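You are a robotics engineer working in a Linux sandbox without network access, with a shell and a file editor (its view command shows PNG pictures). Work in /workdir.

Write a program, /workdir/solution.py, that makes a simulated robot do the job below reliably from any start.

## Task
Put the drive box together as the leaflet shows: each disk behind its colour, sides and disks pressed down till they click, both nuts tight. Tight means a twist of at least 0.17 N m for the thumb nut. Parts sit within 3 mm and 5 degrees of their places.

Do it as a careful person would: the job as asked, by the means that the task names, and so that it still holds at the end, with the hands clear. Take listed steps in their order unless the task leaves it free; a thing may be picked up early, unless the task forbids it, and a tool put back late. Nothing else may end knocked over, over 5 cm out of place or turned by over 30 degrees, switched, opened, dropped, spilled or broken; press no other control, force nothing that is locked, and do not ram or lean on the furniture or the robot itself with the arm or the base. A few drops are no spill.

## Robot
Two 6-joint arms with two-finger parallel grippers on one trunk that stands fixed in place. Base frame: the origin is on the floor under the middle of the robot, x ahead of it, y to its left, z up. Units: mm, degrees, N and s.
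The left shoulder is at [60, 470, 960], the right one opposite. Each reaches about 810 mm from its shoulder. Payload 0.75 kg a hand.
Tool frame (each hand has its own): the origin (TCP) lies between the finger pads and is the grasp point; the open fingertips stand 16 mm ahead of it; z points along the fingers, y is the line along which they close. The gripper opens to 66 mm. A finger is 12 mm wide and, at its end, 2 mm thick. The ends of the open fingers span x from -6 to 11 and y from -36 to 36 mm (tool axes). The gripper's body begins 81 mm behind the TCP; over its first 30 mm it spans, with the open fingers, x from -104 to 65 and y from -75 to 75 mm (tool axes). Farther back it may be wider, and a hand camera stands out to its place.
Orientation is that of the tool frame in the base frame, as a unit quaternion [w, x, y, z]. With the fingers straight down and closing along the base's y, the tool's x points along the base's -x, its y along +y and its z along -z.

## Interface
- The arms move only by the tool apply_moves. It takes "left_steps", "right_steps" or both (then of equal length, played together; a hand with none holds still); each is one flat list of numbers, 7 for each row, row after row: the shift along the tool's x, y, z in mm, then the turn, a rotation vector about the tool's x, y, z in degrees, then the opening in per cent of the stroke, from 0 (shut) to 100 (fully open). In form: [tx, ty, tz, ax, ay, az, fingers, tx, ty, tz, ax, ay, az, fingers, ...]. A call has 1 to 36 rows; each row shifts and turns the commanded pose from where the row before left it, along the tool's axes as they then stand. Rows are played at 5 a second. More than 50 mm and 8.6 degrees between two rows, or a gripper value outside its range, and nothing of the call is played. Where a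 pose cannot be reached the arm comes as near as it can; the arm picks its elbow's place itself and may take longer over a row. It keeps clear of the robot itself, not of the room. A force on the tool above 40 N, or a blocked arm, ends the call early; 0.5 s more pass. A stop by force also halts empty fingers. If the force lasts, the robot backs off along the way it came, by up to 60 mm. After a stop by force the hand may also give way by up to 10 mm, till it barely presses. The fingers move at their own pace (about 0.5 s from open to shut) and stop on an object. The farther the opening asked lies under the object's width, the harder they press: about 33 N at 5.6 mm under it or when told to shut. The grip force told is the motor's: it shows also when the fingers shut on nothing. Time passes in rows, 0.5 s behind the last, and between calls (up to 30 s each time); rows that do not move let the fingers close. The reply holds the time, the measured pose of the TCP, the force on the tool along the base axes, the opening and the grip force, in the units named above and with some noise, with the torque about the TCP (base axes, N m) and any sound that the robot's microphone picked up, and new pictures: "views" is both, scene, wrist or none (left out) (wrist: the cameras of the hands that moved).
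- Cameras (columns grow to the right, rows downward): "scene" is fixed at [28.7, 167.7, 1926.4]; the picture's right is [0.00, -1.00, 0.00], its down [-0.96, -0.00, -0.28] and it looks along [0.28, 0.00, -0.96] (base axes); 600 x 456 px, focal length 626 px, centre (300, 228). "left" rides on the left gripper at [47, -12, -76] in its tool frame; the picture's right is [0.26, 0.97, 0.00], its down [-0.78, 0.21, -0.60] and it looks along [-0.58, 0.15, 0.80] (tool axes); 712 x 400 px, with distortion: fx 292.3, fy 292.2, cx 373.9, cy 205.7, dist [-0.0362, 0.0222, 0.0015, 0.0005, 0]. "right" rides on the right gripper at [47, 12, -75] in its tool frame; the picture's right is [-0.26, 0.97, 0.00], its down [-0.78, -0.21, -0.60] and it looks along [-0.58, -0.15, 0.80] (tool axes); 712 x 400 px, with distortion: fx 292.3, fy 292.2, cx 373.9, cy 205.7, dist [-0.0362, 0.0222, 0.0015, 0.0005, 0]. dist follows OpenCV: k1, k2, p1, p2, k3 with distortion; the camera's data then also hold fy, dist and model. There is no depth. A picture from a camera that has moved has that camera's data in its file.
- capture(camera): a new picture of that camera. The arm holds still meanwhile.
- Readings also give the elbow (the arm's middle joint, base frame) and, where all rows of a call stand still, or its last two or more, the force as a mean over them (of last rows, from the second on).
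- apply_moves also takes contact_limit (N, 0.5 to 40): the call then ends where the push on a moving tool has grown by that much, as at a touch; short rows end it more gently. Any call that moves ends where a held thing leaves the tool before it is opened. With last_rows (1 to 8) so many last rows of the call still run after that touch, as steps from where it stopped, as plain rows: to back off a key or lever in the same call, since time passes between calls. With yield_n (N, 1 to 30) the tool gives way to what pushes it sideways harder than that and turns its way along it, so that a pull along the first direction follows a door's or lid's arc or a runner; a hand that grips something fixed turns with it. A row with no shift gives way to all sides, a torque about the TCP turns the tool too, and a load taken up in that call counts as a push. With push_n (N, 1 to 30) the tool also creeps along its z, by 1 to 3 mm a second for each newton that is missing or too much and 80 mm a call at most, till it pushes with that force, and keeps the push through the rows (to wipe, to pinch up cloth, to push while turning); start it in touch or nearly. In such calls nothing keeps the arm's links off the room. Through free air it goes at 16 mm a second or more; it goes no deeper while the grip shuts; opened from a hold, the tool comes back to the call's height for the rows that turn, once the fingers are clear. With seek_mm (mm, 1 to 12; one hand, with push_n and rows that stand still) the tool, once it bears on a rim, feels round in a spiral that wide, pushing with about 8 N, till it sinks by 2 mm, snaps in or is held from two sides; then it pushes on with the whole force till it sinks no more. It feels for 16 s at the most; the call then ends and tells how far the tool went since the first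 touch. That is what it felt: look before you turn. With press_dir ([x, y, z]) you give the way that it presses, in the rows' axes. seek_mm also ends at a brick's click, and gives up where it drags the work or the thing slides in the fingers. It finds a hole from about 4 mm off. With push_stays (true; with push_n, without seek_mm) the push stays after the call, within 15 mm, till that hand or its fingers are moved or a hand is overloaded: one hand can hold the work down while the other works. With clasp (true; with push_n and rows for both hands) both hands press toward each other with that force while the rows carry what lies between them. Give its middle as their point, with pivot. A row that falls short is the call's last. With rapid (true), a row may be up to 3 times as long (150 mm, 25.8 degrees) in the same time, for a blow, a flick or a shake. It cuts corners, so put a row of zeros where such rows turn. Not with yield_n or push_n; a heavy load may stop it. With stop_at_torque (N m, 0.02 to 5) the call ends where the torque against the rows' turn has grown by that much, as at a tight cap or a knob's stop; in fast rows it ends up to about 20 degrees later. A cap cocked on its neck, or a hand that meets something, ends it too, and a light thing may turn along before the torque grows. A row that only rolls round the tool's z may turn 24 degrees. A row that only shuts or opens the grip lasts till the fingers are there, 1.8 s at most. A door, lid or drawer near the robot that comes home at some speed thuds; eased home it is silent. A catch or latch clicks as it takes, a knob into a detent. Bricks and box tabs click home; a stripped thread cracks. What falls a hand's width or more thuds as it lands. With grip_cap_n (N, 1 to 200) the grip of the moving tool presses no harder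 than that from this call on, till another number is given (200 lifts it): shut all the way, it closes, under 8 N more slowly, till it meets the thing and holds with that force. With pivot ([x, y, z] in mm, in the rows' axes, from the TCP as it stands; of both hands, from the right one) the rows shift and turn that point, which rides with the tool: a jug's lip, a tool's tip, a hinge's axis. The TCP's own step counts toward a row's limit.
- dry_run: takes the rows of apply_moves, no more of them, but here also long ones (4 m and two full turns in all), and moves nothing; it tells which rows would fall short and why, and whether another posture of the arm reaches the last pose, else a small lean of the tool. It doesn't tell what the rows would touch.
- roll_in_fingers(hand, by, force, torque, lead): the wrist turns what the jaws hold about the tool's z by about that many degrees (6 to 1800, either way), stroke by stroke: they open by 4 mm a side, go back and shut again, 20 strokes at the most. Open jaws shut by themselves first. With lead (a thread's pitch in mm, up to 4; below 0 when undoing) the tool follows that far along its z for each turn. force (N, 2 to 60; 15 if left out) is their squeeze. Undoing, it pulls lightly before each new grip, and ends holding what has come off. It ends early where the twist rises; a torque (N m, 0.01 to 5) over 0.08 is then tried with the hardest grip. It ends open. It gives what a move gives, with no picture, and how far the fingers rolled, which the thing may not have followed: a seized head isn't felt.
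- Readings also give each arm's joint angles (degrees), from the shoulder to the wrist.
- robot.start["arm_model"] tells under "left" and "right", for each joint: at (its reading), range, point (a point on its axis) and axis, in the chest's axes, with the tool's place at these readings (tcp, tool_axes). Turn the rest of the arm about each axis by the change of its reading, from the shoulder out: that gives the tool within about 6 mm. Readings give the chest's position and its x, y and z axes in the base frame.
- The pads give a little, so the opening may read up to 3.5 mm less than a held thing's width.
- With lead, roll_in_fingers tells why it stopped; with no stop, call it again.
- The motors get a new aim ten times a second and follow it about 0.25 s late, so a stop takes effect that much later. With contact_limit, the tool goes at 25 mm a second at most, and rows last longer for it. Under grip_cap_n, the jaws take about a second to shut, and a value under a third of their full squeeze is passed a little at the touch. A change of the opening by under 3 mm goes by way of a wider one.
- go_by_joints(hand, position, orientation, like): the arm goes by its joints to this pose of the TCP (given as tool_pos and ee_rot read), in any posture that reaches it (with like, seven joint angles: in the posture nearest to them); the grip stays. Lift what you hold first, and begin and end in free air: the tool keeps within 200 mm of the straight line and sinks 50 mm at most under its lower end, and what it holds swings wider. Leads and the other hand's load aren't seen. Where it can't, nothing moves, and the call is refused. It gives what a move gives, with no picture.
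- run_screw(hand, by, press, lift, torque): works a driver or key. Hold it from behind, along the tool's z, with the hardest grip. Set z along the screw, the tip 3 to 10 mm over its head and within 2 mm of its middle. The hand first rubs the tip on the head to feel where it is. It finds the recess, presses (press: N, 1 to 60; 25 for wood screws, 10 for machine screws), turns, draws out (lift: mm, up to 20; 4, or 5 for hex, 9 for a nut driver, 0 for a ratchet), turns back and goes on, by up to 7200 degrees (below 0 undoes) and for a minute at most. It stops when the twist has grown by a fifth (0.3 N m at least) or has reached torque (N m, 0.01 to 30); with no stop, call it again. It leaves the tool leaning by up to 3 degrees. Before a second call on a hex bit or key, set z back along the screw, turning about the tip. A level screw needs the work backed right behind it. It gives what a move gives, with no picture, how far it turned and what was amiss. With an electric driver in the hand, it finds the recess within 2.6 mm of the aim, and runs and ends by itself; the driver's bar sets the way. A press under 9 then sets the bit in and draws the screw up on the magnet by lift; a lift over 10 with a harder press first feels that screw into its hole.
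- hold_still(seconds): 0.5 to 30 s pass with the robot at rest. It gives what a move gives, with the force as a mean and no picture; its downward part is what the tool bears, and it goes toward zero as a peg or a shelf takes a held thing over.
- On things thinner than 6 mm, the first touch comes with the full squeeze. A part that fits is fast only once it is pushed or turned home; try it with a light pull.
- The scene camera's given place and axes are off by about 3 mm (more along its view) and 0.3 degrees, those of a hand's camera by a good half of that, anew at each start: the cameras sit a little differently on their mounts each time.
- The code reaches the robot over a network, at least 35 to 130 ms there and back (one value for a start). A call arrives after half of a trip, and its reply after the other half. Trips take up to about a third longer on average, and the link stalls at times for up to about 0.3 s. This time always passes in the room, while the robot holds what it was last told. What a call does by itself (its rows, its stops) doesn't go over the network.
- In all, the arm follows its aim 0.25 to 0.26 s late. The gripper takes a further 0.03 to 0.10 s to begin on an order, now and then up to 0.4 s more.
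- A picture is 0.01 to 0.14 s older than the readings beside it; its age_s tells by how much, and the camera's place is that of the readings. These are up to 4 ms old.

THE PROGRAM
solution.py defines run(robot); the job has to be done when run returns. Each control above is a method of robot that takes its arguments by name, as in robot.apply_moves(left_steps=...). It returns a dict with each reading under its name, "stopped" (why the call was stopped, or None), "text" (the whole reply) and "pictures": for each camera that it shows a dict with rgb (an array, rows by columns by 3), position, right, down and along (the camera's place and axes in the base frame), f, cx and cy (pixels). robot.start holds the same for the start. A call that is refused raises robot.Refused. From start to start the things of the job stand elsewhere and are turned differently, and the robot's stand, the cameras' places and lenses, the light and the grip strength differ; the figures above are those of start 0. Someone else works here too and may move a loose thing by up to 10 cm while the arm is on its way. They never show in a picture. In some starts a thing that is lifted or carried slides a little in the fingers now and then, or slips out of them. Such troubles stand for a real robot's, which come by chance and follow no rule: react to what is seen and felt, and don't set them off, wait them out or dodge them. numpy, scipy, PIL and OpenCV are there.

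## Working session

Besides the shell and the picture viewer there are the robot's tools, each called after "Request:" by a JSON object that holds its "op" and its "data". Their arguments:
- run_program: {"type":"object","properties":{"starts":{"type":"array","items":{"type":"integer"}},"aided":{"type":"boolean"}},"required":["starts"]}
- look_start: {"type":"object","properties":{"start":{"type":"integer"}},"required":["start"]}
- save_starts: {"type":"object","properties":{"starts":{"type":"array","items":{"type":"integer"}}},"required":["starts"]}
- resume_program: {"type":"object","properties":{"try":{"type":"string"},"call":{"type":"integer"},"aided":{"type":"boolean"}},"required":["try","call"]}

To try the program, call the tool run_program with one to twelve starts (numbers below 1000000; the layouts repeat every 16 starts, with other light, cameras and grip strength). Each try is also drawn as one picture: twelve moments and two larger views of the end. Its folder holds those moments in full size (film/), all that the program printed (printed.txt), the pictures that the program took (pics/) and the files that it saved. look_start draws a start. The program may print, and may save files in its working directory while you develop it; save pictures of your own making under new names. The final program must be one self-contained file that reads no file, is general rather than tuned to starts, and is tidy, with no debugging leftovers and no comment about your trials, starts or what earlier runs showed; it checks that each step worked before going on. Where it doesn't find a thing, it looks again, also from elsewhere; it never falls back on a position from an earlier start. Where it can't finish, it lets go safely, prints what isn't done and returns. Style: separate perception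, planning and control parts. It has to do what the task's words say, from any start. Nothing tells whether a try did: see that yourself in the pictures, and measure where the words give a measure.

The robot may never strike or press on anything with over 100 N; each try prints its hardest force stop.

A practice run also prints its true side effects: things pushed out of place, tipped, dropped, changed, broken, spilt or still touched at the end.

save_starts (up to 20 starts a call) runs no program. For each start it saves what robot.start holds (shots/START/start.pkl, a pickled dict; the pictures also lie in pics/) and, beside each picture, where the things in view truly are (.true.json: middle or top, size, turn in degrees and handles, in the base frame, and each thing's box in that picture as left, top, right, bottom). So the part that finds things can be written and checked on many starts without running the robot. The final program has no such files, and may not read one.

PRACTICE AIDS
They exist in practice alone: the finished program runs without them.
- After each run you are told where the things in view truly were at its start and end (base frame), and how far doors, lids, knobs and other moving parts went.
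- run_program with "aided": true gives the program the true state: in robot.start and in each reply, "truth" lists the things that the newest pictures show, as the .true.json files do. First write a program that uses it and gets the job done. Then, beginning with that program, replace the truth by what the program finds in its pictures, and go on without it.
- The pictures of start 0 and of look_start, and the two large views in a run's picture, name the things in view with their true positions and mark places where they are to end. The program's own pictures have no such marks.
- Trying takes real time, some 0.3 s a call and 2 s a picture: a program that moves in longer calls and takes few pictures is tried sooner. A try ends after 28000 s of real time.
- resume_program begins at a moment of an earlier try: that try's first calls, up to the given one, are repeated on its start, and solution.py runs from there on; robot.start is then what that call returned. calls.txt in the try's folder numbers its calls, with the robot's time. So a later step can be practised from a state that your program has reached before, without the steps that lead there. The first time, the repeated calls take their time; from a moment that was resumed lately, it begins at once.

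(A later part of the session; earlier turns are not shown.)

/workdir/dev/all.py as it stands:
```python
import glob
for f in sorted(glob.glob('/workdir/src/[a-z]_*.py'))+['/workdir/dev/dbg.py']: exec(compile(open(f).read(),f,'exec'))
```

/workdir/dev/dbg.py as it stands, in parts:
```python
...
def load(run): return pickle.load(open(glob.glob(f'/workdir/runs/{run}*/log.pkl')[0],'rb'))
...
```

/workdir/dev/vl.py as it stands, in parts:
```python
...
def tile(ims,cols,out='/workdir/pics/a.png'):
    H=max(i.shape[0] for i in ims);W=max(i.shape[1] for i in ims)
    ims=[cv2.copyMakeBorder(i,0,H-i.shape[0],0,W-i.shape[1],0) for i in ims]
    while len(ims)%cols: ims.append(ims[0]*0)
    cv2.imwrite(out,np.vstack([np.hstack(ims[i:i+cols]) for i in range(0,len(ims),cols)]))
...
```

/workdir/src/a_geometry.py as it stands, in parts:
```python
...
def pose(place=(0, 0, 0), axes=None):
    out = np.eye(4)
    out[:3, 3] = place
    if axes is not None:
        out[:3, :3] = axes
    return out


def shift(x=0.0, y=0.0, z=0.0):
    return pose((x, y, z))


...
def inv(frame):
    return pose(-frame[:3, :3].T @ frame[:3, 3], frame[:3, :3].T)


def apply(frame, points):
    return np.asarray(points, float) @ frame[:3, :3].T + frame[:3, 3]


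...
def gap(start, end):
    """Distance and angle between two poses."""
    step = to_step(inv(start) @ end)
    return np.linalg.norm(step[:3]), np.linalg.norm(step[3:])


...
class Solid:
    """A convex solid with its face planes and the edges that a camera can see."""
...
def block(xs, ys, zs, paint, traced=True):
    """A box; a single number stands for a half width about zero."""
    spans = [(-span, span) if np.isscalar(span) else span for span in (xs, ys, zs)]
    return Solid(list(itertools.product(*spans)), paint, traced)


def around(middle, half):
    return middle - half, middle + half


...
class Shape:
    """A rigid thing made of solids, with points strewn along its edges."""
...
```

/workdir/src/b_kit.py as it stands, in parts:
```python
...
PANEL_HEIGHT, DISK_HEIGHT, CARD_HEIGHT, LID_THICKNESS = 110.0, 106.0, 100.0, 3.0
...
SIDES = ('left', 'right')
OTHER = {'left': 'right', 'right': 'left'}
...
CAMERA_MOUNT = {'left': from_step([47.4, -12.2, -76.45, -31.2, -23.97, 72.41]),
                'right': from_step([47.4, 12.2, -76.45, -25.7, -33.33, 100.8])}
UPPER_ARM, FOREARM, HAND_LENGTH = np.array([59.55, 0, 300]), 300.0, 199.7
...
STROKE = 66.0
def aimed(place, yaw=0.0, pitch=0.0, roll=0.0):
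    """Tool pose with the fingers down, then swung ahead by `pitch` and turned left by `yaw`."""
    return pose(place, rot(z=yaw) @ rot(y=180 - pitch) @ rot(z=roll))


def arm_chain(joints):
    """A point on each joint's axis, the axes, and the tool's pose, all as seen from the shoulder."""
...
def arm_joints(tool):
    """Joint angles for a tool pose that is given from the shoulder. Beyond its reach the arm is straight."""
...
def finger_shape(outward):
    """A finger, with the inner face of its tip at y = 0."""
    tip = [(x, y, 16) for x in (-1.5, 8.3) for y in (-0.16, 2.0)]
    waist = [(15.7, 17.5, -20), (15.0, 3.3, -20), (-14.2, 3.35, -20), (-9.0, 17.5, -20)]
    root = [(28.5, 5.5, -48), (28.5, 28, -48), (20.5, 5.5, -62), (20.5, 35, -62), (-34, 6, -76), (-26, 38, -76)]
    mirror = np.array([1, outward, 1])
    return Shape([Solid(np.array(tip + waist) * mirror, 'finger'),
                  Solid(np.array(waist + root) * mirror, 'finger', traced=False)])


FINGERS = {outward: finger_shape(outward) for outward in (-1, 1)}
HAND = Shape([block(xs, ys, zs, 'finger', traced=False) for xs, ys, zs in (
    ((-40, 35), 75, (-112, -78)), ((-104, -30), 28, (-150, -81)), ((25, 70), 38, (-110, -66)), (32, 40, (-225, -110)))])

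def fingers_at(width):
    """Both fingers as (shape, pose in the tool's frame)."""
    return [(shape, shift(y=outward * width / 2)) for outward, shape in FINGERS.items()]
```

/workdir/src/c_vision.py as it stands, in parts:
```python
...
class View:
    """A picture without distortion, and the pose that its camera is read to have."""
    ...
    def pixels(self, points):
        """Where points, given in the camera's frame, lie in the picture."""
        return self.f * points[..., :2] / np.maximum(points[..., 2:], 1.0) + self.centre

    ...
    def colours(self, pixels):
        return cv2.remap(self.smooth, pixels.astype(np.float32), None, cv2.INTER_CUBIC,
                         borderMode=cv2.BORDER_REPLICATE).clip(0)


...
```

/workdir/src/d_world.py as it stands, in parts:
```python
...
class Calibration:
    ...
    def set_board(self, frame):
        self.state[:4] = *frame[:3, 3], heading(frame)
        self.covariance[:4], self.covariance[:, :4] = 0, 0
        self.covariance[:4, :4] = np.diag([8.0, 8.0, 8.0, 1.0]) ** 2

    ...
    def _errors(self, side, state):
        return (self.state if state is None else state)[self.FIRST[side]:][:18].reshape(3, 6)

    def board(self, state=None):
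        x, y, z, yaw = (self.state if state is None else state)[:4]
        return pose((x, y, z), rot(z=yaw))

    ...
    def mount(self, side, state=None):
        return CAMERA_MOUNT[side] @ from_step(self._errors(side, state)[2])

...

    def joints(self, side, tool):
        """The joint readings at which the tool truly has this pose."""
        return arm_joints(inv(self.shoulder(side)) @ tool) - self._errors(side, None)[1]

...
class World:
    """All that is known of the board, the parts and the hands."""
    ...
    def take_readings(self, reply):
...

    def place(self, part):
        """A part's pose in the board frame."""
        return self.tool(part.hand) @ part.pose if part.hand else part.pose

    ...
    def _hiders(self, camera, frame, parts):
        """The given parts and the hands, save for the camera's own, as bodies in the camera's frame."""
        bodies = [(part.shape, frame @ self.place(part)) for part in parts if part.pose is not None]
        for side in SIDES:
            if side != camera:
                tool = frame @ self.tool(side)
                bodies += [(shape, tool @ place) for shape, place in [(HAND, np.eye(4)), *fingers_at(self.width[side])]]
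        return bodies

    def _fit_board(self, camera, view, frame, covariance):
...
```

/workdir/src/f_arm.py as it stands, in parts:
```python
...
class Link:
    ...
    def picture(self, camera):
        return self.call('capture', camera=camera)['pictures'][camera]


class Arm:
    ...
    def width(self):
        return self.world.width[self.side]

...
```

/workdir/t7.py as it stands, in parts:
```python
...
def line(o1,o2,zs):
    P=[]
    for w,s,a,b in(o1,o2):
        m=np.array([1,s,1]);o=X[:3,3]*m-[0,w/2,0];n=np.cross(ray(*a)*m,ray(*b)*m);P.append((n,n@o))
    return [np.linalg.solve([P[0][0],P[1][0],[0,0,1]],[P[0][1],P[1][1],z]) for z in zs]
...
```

View /workdir/pics/a.png

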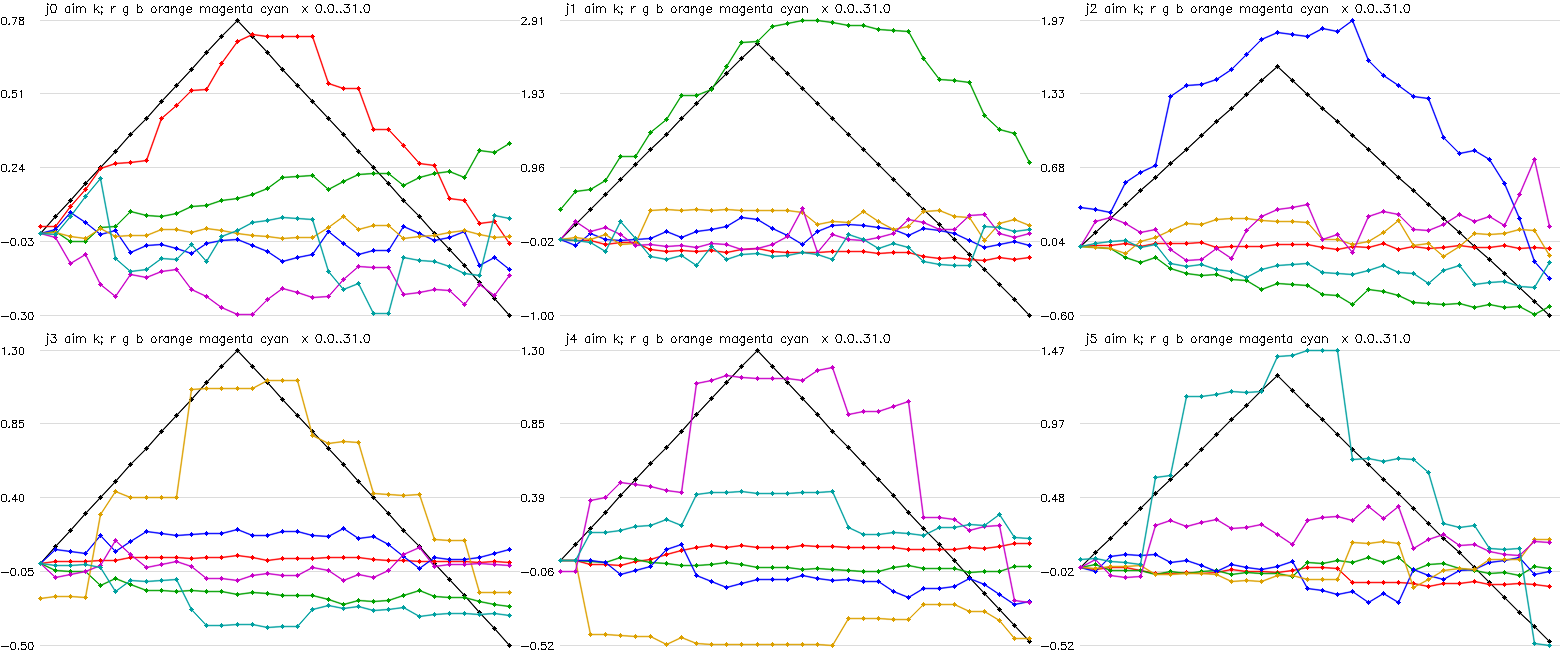

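```bash
cd /workdir; python3 - <<'E'
s=open('/workdir/src/b_kit.py').read()
a=s.index("HAND = Shape(");b=s.index("def fingers_at")
s=s[:a]+'''HAND = Shape([block((-26, 22), 75, (-103, -76), 'finger'), block(30, 34, (-222, -100), 'finger'),
              block((22, 66), 34, (-98, -68), 'finger'),
              Solid([(x, y, z) for y in (-23, 23) for x, z in ((-25, -112), (-25, -142), (-75, -144), (-105, -118),
                                                               (-92, -92))], 'finger')])
FOREARM_SHAPE = Shape([block((0, FOREARM), 32, 28, 'finger')])


'''+s[b:]
s+='''

def arm_bodies(joints, width):
    """Forearm, hand and fingers as (shape, pose from the shoulder)."""
    points, axes, tool = arm_chain(joints)
    forearm = pose(points[2], np.c_[axes[3], axes[4], np.cross(axes[3], axes[4])])
    return [(FOREARM_SHAPE, forearm), (HAND, tool)] + [(shape, tool @ place) for shape, place in fingers_at(width)]
'''
open('/workdir/src/b_kit.py','w').write(s)
s=open('/workdir/src/a_geometry.py').read()
s+='''        self.sparse = np.vstack([self.corners, self.points[np.unique(self.points // 6, axis=0, return_index=True)[1]]])
        self.low, self.high = self.corners.min(0), self.corners.max(0)

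    def distance(self, points):
        """How near the nearest of these points comes to the shape, up to 60 mm; below zero inside it."""
        points = points[((points > self.low - 60) & (points < self.high + 60)).all(1)]
        return min((points @ solid.planes[:, :3].T + solid.planes[:, 3]).max(1).min(initial=60) for solid in self.solids)
'''
open('/workdir/src/a_geometry.py','w').write(s)
s=open('/workdir/src/d_world.py').read()
s=s.replace('''    def joints(self, side, tool):''','''    def bodies(self, side, joints, width):
        shoulder = self.shoulder(side)
        return [(shape, shoulder @ place) for shape, place in arm_bodies(joints + self._errors(side, None)[1], width)]

    def joints(self, side, tool):''')
s=s.replace('''        bodies = [(part.shape, frame @ self.place(part)) for part in parts if part.pose is not None]
        for side in SIDES:
            if side != camera:
                tool = frame @ self.tool(side)
                bodies += [(shape, tool @ place) for shape, place in [(HAND, np.eye(4)), *fingers_at(self.width[side])]]
        return bodies
''','''        bodies = [(part.shape, self.place(part)) for part in parts if part.pose is not None]
        bodies += [body for side in SIDES if side != camera for body in self.bodies(side)]
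        return [(shape, frame @ place) for shape, place in bodies]
''')
s=s.replace('''    def place(self, part):''','''    def bodies(self, side):
        return self.calibration.bodies(side, self.joints[side], self.width[side])

    def place(self, part):''')
open('/workdir/src/d_world.py','w').write(s)
E
cat > src/e_plan.py <<'E'


# =====================================================================================================
# Planning: grips, viewpoints and free ways
# =====================================================================================================

JOINT_LIMITS = np.array([(-120, 120), (-70, 66), (26, 165), (-168, 168), (18, 121), (-168, 168)])
SIGHT_LINE = {'left': np.array([-0.36, 0.12, 0.925]), 'right': np.array([-0.36, -0.12, 0.925])}
PAD = np.array([3.4, 0, 10])
FINGERTIP = np.array([3.4, 0, 16])
KEEP_OUT = Shape([  # room behind and right of the board, where other things stand
    Solid([(x, y, z) for y in (-600, 260) for x, z in ((150, 0), (285, 270), (450, 270), (450, 0))], 'table'),
    block((-200, 450), (-700, -385), (0, 120), 'table')])


class Trouble(Exception):
    """A step did not work."""


def slack(joints):
    """Degrees by which the joints stay within their limits."""
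    return min((joints - JOINT_LIMITS[:, 0]).min(), (JOINT_LIMITS[:, 1] - joints).min())


def looking(side, target, distance, yaw=0.0, pitch=0.0, roll=0.0):
    """Tool pose from which the hand's camera sees the target between the open fingers."""
    return aimed(target, yaw, pitch, roll) @ pose(-CAMERA_MOUNT[side][:3, 3] - distance * SIGHT_LINE[side])


def parked(side):
    return arm_joints(aimed((250, 60 if side == 'left' else 0, 70)))


class Grip:
    """A way to hold a part: the tool's pose in the part's frame, and the part's thickness there."""

    def __init__(self, pad, width, yaw=0.0, pitch=0.0, roll=0.0, cost=0.0):
        self.tool = aimed(pad, yaw, pitch, roll) @ pose(-PAD)
        self.pad, self.width, self.pitch, self.cost = np.array(pad, float), width, pitch, cost + abs(pitch)


def grips_for(part):
    """The grips from above by which a part can be taken and put in, the best first."""
    pitches = range(0, 66, 5)
    if part.name == 'backplane':
        grips = [Grip((-2, -6, 9.5 + pitch / 15), 8, 0, pitch) for pitch in (0, 10, 20)]
    elif 'panel' in part.name:
        middle = (part.shape.low[0] + part.shape.high[0]) / 2
        grips = [Grip((middle, y, PANEL_HEIGHT - 13), 7.2, -90, pitch, cost=abs(y))
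                 for y in (15, 41) for pitch in pitches]
    elif part.name == 'controller':
        grips = [Grip((-17, -4, CARD_HEIGHT - 5), 10, 0, pitch) for pitch in pitches]
    else:
        _, half, top = part.shape.high
        grips = [Grip((x, 0, top - 10), 2 * half, 0, pitch, cost=abs(x)) for x in (0, -12, -24) for pitch in pitches]
    return sorted(grips, key=lambda grip: grip.cost)


class Room:
    """What one arm has to keep clear of, as things stand."""

    def __init__(self, world, side, ignore=(), alone=False):
        self.calibration, self.side = world.calibration, side
        parts = [part for part in world.parts.values() if part.pose is not None and part not in ignore]
        self.load = [(part.shape, part.pose) for part in parts if part.hand == side]
        self.bodies = [(part.shape, world.place(part)) for part in parts if part.hand != side]
        self.bodies += [] if alone else world.bodies(OTHER[side])
        self.points = np.vstack([world.board.sparse] + [apply(place, shape.sparse) for shape, place in self.bodies])

    def add(self, bodies):
        self.bodies += bodies
        self.points = np.vstack([self.points] + [apply(place, shape.sparse) for shape, place in bodies])

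    def clearance(self, joints, width):
        """The least distance of the arm and its load from anything, up to 60 mm."""
        moving = self.calibration.bodies(self.side, joints, width)
        moving += [(shape, moving[1][1] @ place) for shape, place in self.load]
        corners = np.vstack([apply(place, shape.corners) for shape, place in moving])
        distances = [shape.distance(apply(inv(place), self.points)) for shape, place in moving]
        for shape, place in self.bodies:
            local = apply(inv(place), corners)
            distances.append(np.maximum(shape.low - local, local - shape.high).max(1).min())
        return min(*distances, corners[:, 2].min(), KEEP_OUT.distance(corners))

    def free_way(self, way, width, margin):
        """Whether the arm keeps the margin between these joint poses; near the two ends it may keep less."""
        ends = [(arm_chain(joints)[2], self.clearance(joints, width)) for joints in (way[0], way[-1])]
        for start, end in zip(way, way[1:]):
            length, share = np.abs(end - start) @ (9, 9, 7, 3, 5, 2), 0.0
            while share < 1:
                joints = start + share * (end - start)
                room = self.clearance(joints, width)
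                if room < min(margin, *(there - 2 + 0.15 * gap(tool, arm_chain(joints)[2])[0] for tool, there in ends)):
                    return False
                share += max(room - 4, 10) / max(length, 1)
        return True

    def route(self, start, goal, width, margin=16.0):
        """Joint poses that lead to the goal without touching anything; where need be they lead over the top."""
        def raised(joints, degrees):
            return np.clip(joints + degrees * np.array([0, -1, 0, 0, 0.7, 0]), *JOINT_LIMITS.T)

        ways = [[start, goal]]
        for degrees in (6, 12, 20, 30):
            ways += [[start, raised((start + goal) / 2, degrees), goal],
                     [start, raised(start, degrees), raised(goal, degrees), goal]]
        ways += [[start, raised(start, degrees), parked(self.side), raised(goal, degrees), goal] for degrees in (0, 12)]
        return next((way[1:] for way in ways if self.free_way(way, width, margin)), None)


class Planner:
    def __init__(self, world):
        self.world, self.calibration = world, world.calibration

    def reaches(self, side, *tools):
        return all(slack(self.calibration.joints(side, tool)) > 0 for tool in tools)

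    def bearing(self, side, point):
        """The direction from a shoulder to a point, as a yaw."""
        x, y, _ = np.asarray(point) - self.calibration.shoulder(side)[:3, 3]
        return np.degrees(np.arctan2(y, x))

    def can_work(self, side, part, grip, place, heights):
        """Whether the hand can hold the part at these heights over a place, and clear everything at the first."""
        tools = [shift(z=height) @ place @ grip.tool for height in heights]
        if not self.reaches(side, *tools):
            return False
        room = Room(self.world, side, ignore=[part], alone=True)
        return room.clearance(self.calibration.joints(side, tools[0]), grip.width + 8) > 2

    def viewpoints(self, side, target, distance, yaw, pitch, avoid=()):
        """Joint poses from which a hand's camera sees the target, nearest to the wished view first."""
        room = Room(self.world, side)
        room.add(list(avoid))
        changes = itertools.product((0, 40, 80, 140, 220, 320), (0, -15, 15, -30, 30, -50, 50), (0, -12, 12, 24, 40))
        for more, swing, tilt in sorted(changes, key=lambda c: c[0] / 3 + abs(c[1]) + abs(c[2])):
            joints = self.calibration.joints(side, looking(side, target, distance + more, yaw + swing, pitch + tilt))
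            if slack(joints) > 0 and room.clearance(joints, STROKE) > 25:
                yield joints
E
cat > t1.py <<'E'
exec(open('dev/all.py').read())
for bx,by in((420,225),(420,125),(470,125),(520,125),(520,175),(470,175),(370,125),(470,225)):
    W=World();W.calibration.set_board(shift(bx,by,752));P=Planner(W);out=[];t=time.time()
    for s in SIDES: W.joints[s]=parked(s);W.width[s]=66
    for part in list(W.parts.values())[:10]:
        hs=(0,40) if part.name=='backplane' or 'panel' in part.name else (18,122)
        G=grips_for(part);f=lambda g:'%d/%d'%(g.pad[1 if 'panel' in part.name else 0],g.pitch) if g else '-'
        pk={s:[g for g in G if P.can_work(s,part,g,part.pose,(0,45))] for s in SIDES};pl={s:[g for g in G if P.can_work(s,part,g,part.seat,hs)] for s in SIDES}
        d=[s[0].upper()+f(next(g for g in pk[s] if g in pl[s])) for s in SIDES if set(pk[s])&set(pl[s])]
        out.append(part.name[:4]+':'+(','.join(d) or 'HO '+f((pk['right']or[0])[0])+'>'+f((pl['left']or[0])[0])));part.pose=part.seat
    print(bx,by,' '.join(out),round(time.time()-t))
E
python3 t1.py
```

```text
420 225 back:L-2/0 rear:L15/0 fron:L15/0 red :L0/35 yell:L0/10 gree:HO 0/10>0/0 blue:L0/20 cont:L-17/0 filt:L0/0 fan:L-12/20 3
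420 125 back:L-2/0 rear:L15/0 fron:L15/0 red :HO 0/0>0/0 yell:L0/40 gree:HO 0/0>0/0 blue:HO 0/5>0/0 cont:L-17/15,R-17/50 filt:L0/50 fan:R-12/35 3
470 125 back:L-2/0 rear:L15/0 fron:L15/0 red :HO 0/10>0/0 yell:HO 0/30>0/0 gree:HO 0/0>0/0 blue:HO 0/20>0/5 cont:L-17/30 filt:HO 0/0>0/0 fan:R0/55 2
520 125 back:L-2/0 rear:L15/10 fron:L15/0 red :HO 0/25>0/0 yell:HO 0/45>0/5 gree:HO 0/15>0/10 blue:HO 0/30>0/15 cont:L-17/40 filt:HO 0/0>0/0 fan:HO 0/0>-12/25 2
520 175 back:L-2/0 rear:L15/0 fron:L15/0 red :HO 0/35>0/0 yell:L-12/45 gree:HO 0/25>0/0 blue:HO 0/45>0/5 cont:L-17/20 filt:L0/45 fan:HO 0/0>-12/10 2
470 175 back:L-2/0 rear:L15/0 fron:L15/0 red :HO 0/20>0/0 yell:L0/35 gree:HO 0/10>0/0 blue:L-24/45 cont:L-17/5 filt:L0/30 fan:HO 0/0>-12/5 2
370 125 back:L-2/0 rear:L15/0 fron:L15/0 red :HO 0/0>0/0 yell:L0/30 gree:HO 0/0>0/0 blue:L-12/45 cont:L-17/5,R-17/40 filt:L0/35 fan:R-12/25 3
470 225 back:L-2/0 rear:L15/0 fron:L15/0 red :L-12/45 yell:L0/20 gree:HO 0/25>0/0 blue:L0/35 cont:L-17/0 filt:L0/10 fan:L-12/30 2
```

```bash
cd /workdir; cat > t1.py <<'E'
exec(open('dev/all.py').read())
ims=[]
for run,idx in(('007_start2',((77,-12),(83,21))),('007_start5',((75,-21),(81,0)))):
  L=load(run);W=World();W.calibration.state=pickle.load(open(f'runs/{run}/cal.pkl','rb'))
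  for i,y in idx:
    W.take_readings(L[i-1]);W.take_readings(L[i]);v=View(L[i]['pictures']['right']);T=inv(W.tool('right')@W.calibration.mount('right'))@W.tool('left')
    z,x=np.mgrid[-180:20:.3,-130:100:.3];P=apply(T,np.stack([x,x*0+y,z],-1));im=((v.colours(v.pixels(P))[...,::-1]/255)**.5*255).clip(0,255).astype(np.uint8).copy()
    for g in range(-120,100,20): u=int((g+130)/.3);cv2.line(im,(u,0),(u,700),(0,200,0));cv2.putText(im,str(g),(u,12),0,.4,(0,0,255))
    for g in range(-160,20,20): u=int((g+180)/.3);cv2.line(im,(0,u),(800,u),(0,200,0));cv2.putText(im,str(g),(0,u),0,.4,(0,0,255))
    print(inv(T)[:3,3]);ims.append(im)
tile(ims,2)
E
python3 t1.py
```

```text
[  36.43 -291.15 -143.71]
[ -88.69  281.09 -146.3 ]
[  34.92 -293.04 -147.84]
[ -84.91  283.81 -149.84]
```

View /workdir/pics/a.png

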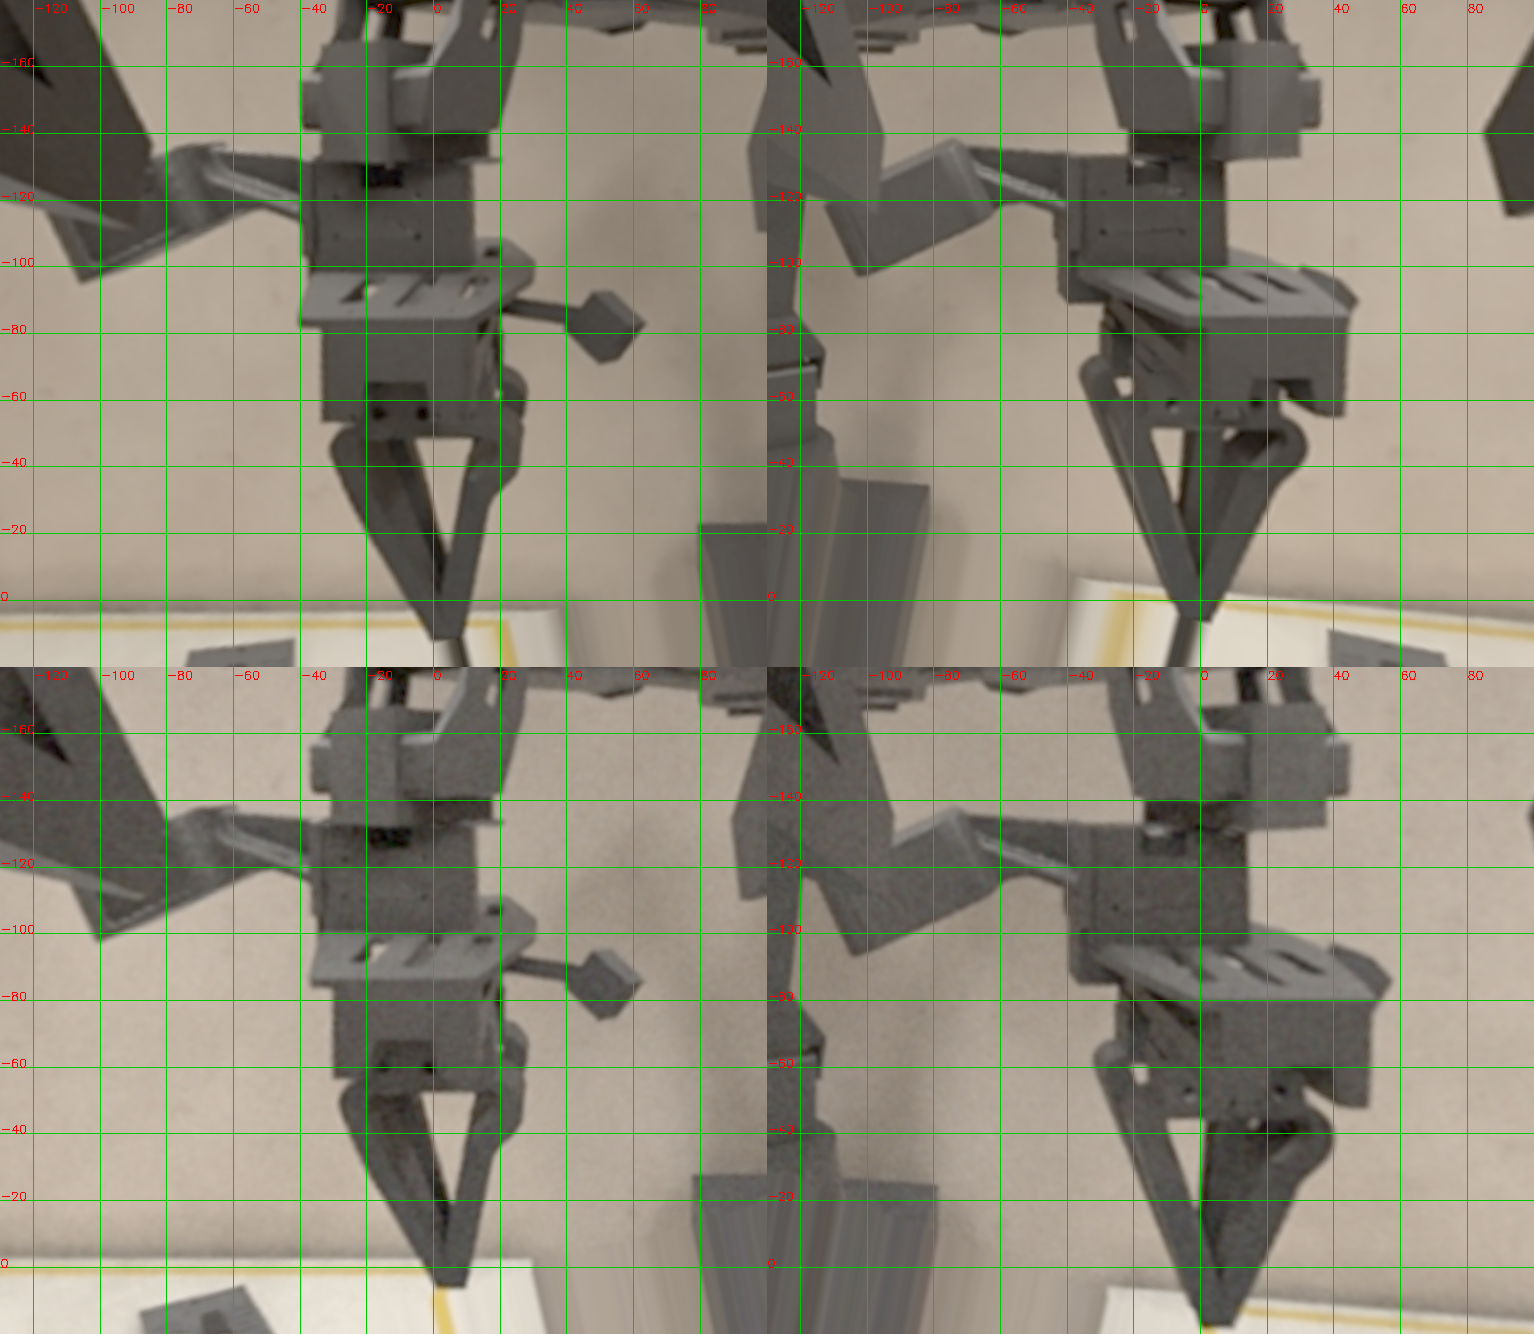

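```bash
cd /workdir; python3 - <<'E'
s=open('/workdir/src/b_kit.py').read()
a=s.index("HAND = Shape(");b=s.index("FOREARM_SHAPE")
s=s[:a]+'''HAND = Shape([block((-27, 23), 75, (-103, -77), 'finger'), block((-33, 30), 32, (-222, -100), 'finger'),
              prism(((22, -85), (22, -92), (53, -95), (66, -83), (54, -70), (44, -70)), 26, 'finger'),
              prism(((-30, -114), (-30, -134), (-73, -138), (-113, -119), (-103, -96)), 23, 'finger')])
'''+s[b:]
s=s.replace("(-34, 6, -76), (-26, 38, -76)]","(-28, 6, -56), (-28, 30, -56),\n            (-24, 6, -76), (-24, 38, -76)]")
open('/workdir/src/b_kit.py','w').write(s)
s=open('/workdir/src/a_geometry.py').read()
s=s.replace('''def around(''','''def prism(outline, half_y, paint):
    return Solid([(x, y, z) for y in (-half_y, half_y) for x, z in outline], paint)


def around(''')
open('/workdir/src/a_geometry.py','w').write(s)
E
cat > t1.py <<'E'
exec(open('dev/all.py').read())
def hb(T,w): return [(HAND,T)]+[(s,T@p) for s,p in fingers_at(w)]
def clear(A,B):
    a,b=hb(A.tool,10),hb(B.tool,10)
    return min(min(s.distance(apply(inv(T)@U,u.sparse)),u.distance(apply(inv(U)@T,s.sparse))) for s,T in a for u,U in b)
for xr,zr,xl in((-24,96,24),(-24,96,12),(-24,96,0),(-24,75,24),(-24,75,0)):
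    print('R',xr,zr,'L',xl)
    for pl in(-30,-15,0,15): print('  pL',pl,[round(clear(Grip((xr,0,zr),10,0,pr),Grip((xl,0,96),10,0,pl))) for pr in(40,50,60,70,80,90)])
for bx,by in((420,225),(420,125),(470,125),(520,125),(520,175),(470,175),(370,125),(470,225)):
    W=World();W.calibration.set_board(shift(bx,by,752));P=Planner(W);out=[];t=time.time()
    for s in SIDES: W.joints[s]=parked(s);W.width[s]=66
    for k,part in enumerate(list(W.parts.values())[:10]):
        if k>2 and k!=7:
            _,h,top=part.shape.high
            pr=max([p for p in range(0,111,5) if P.can_work('right',part,Grip((-24,0,top-10),2*h,0,p),part.pose,(0,45))],default=None)
            pl=[min([p for p in range(-50,60,5) if P.can_work('left',part,Grip((x,0,top-10),2*h,0,p),part.seat,(18,122))],default=None) for x in(0,24)]
            out.append(f'{part.name[:4]}:{pr}>{pl}')
        part.pose=part.seat
    print(bx,by,' '.join(out))
E
python3 t1.py
```

```text
R -24 96 L 24
  pL -30 [31, 27, 30, 33, 33, 32]
  pL -15 [31, 29, 29, 30, 33, 36]
  pL 0 [8, 27, 28, 28, 29, 31]
  pL 15 [-31, -7, 14, 25, 24, 26]
R -24 96 L 12
  pL -30 [19, 18, 19, 22, 22, 21]
  pL -15 [20, 19, 20, 20, 22, 24]
  pL 0 [-4, 19, 18, 18, 19, 20]
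  pL 15 [-20, -18, 8, 16, 16, 17]
R -24 96 L 0
  pL -30 [8, 9, 9, 11, 10, 10]
  pL -15 [9, 9, 10, 10, 11, 12]
  pL 0 [-16, 9, 10, 9, 9, 10]
  pL 15 [-13, -30, -4, 8, 8, 8]
R -24 75 L 24
  pL -30 [23, 30, 30, 30, 30, 29]
  pL -15 [19, 29, 33, 33, 32, 34]
  pL 0 [8, 25, 36, 32, 32, 34]
  pL 15 [-26, -1, 20, 33, 33, 33]
R -24 75 L 0
  pL -30 [13, 14, 15, 17, 17, 16]
  pL -15 [8, 15, 14, 14, 15, 14]
  pL 0 [-16, 9, 14, 14, 14, 14]
  pL 15 [-14, -24, 2, 17, 16, 15]
420 225 red :50>[-35, -30] yell:50>[-35, -30] gree:50>[-30, -25] blue:50>[-30, -25] filt:105>[-35, None] fan:105>[55, None]
420 125 red :50>[-25, -20] yell:50>[-25, -20] gree:50>[-20, -10] blue:50>[-10, 25] filt:105>[-30, None] fan:90>[55, None]
470 125 red :50>[-15, 25] yell:50>[-10, 25] gree:50>[-5, 25] blue:50>[5, 25] filt:105>[-20, None] fan:95>[55, None]
520 125 red :50>[0, 25] yell:50>[5, 25] gree:50>[10, 25] blue:50>[15, 25] filt:105>[-5, None] fan:105>[55, None]
520 175 red :50>[-5, 25] yell:None>[-5, 25] gree:50>[0, 25] blue:50>[5, 25] filt:105>[-10, None] fan:105>[55, None]
470 175 red :50>[-20, -15] yell:50>[-20, -10] gree:50>[-15, 25] blue:50>[-10, 25] filt:105>[-25, None] fan:105>[55, None]
370 125 red :50>[-40, -35] yell:50>[-35, -30] gree:50>[-30, -25] blue:50>[-30, -20] filt:105>[-40, None] fan:90>[55, None]
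470 225 red :50>[-25, -20] yell:None>[-25, -20] gree:50>[-20, -15] blue:50>[-20, -10] filt:100>[-25, None] fan:105>[55, None]
```

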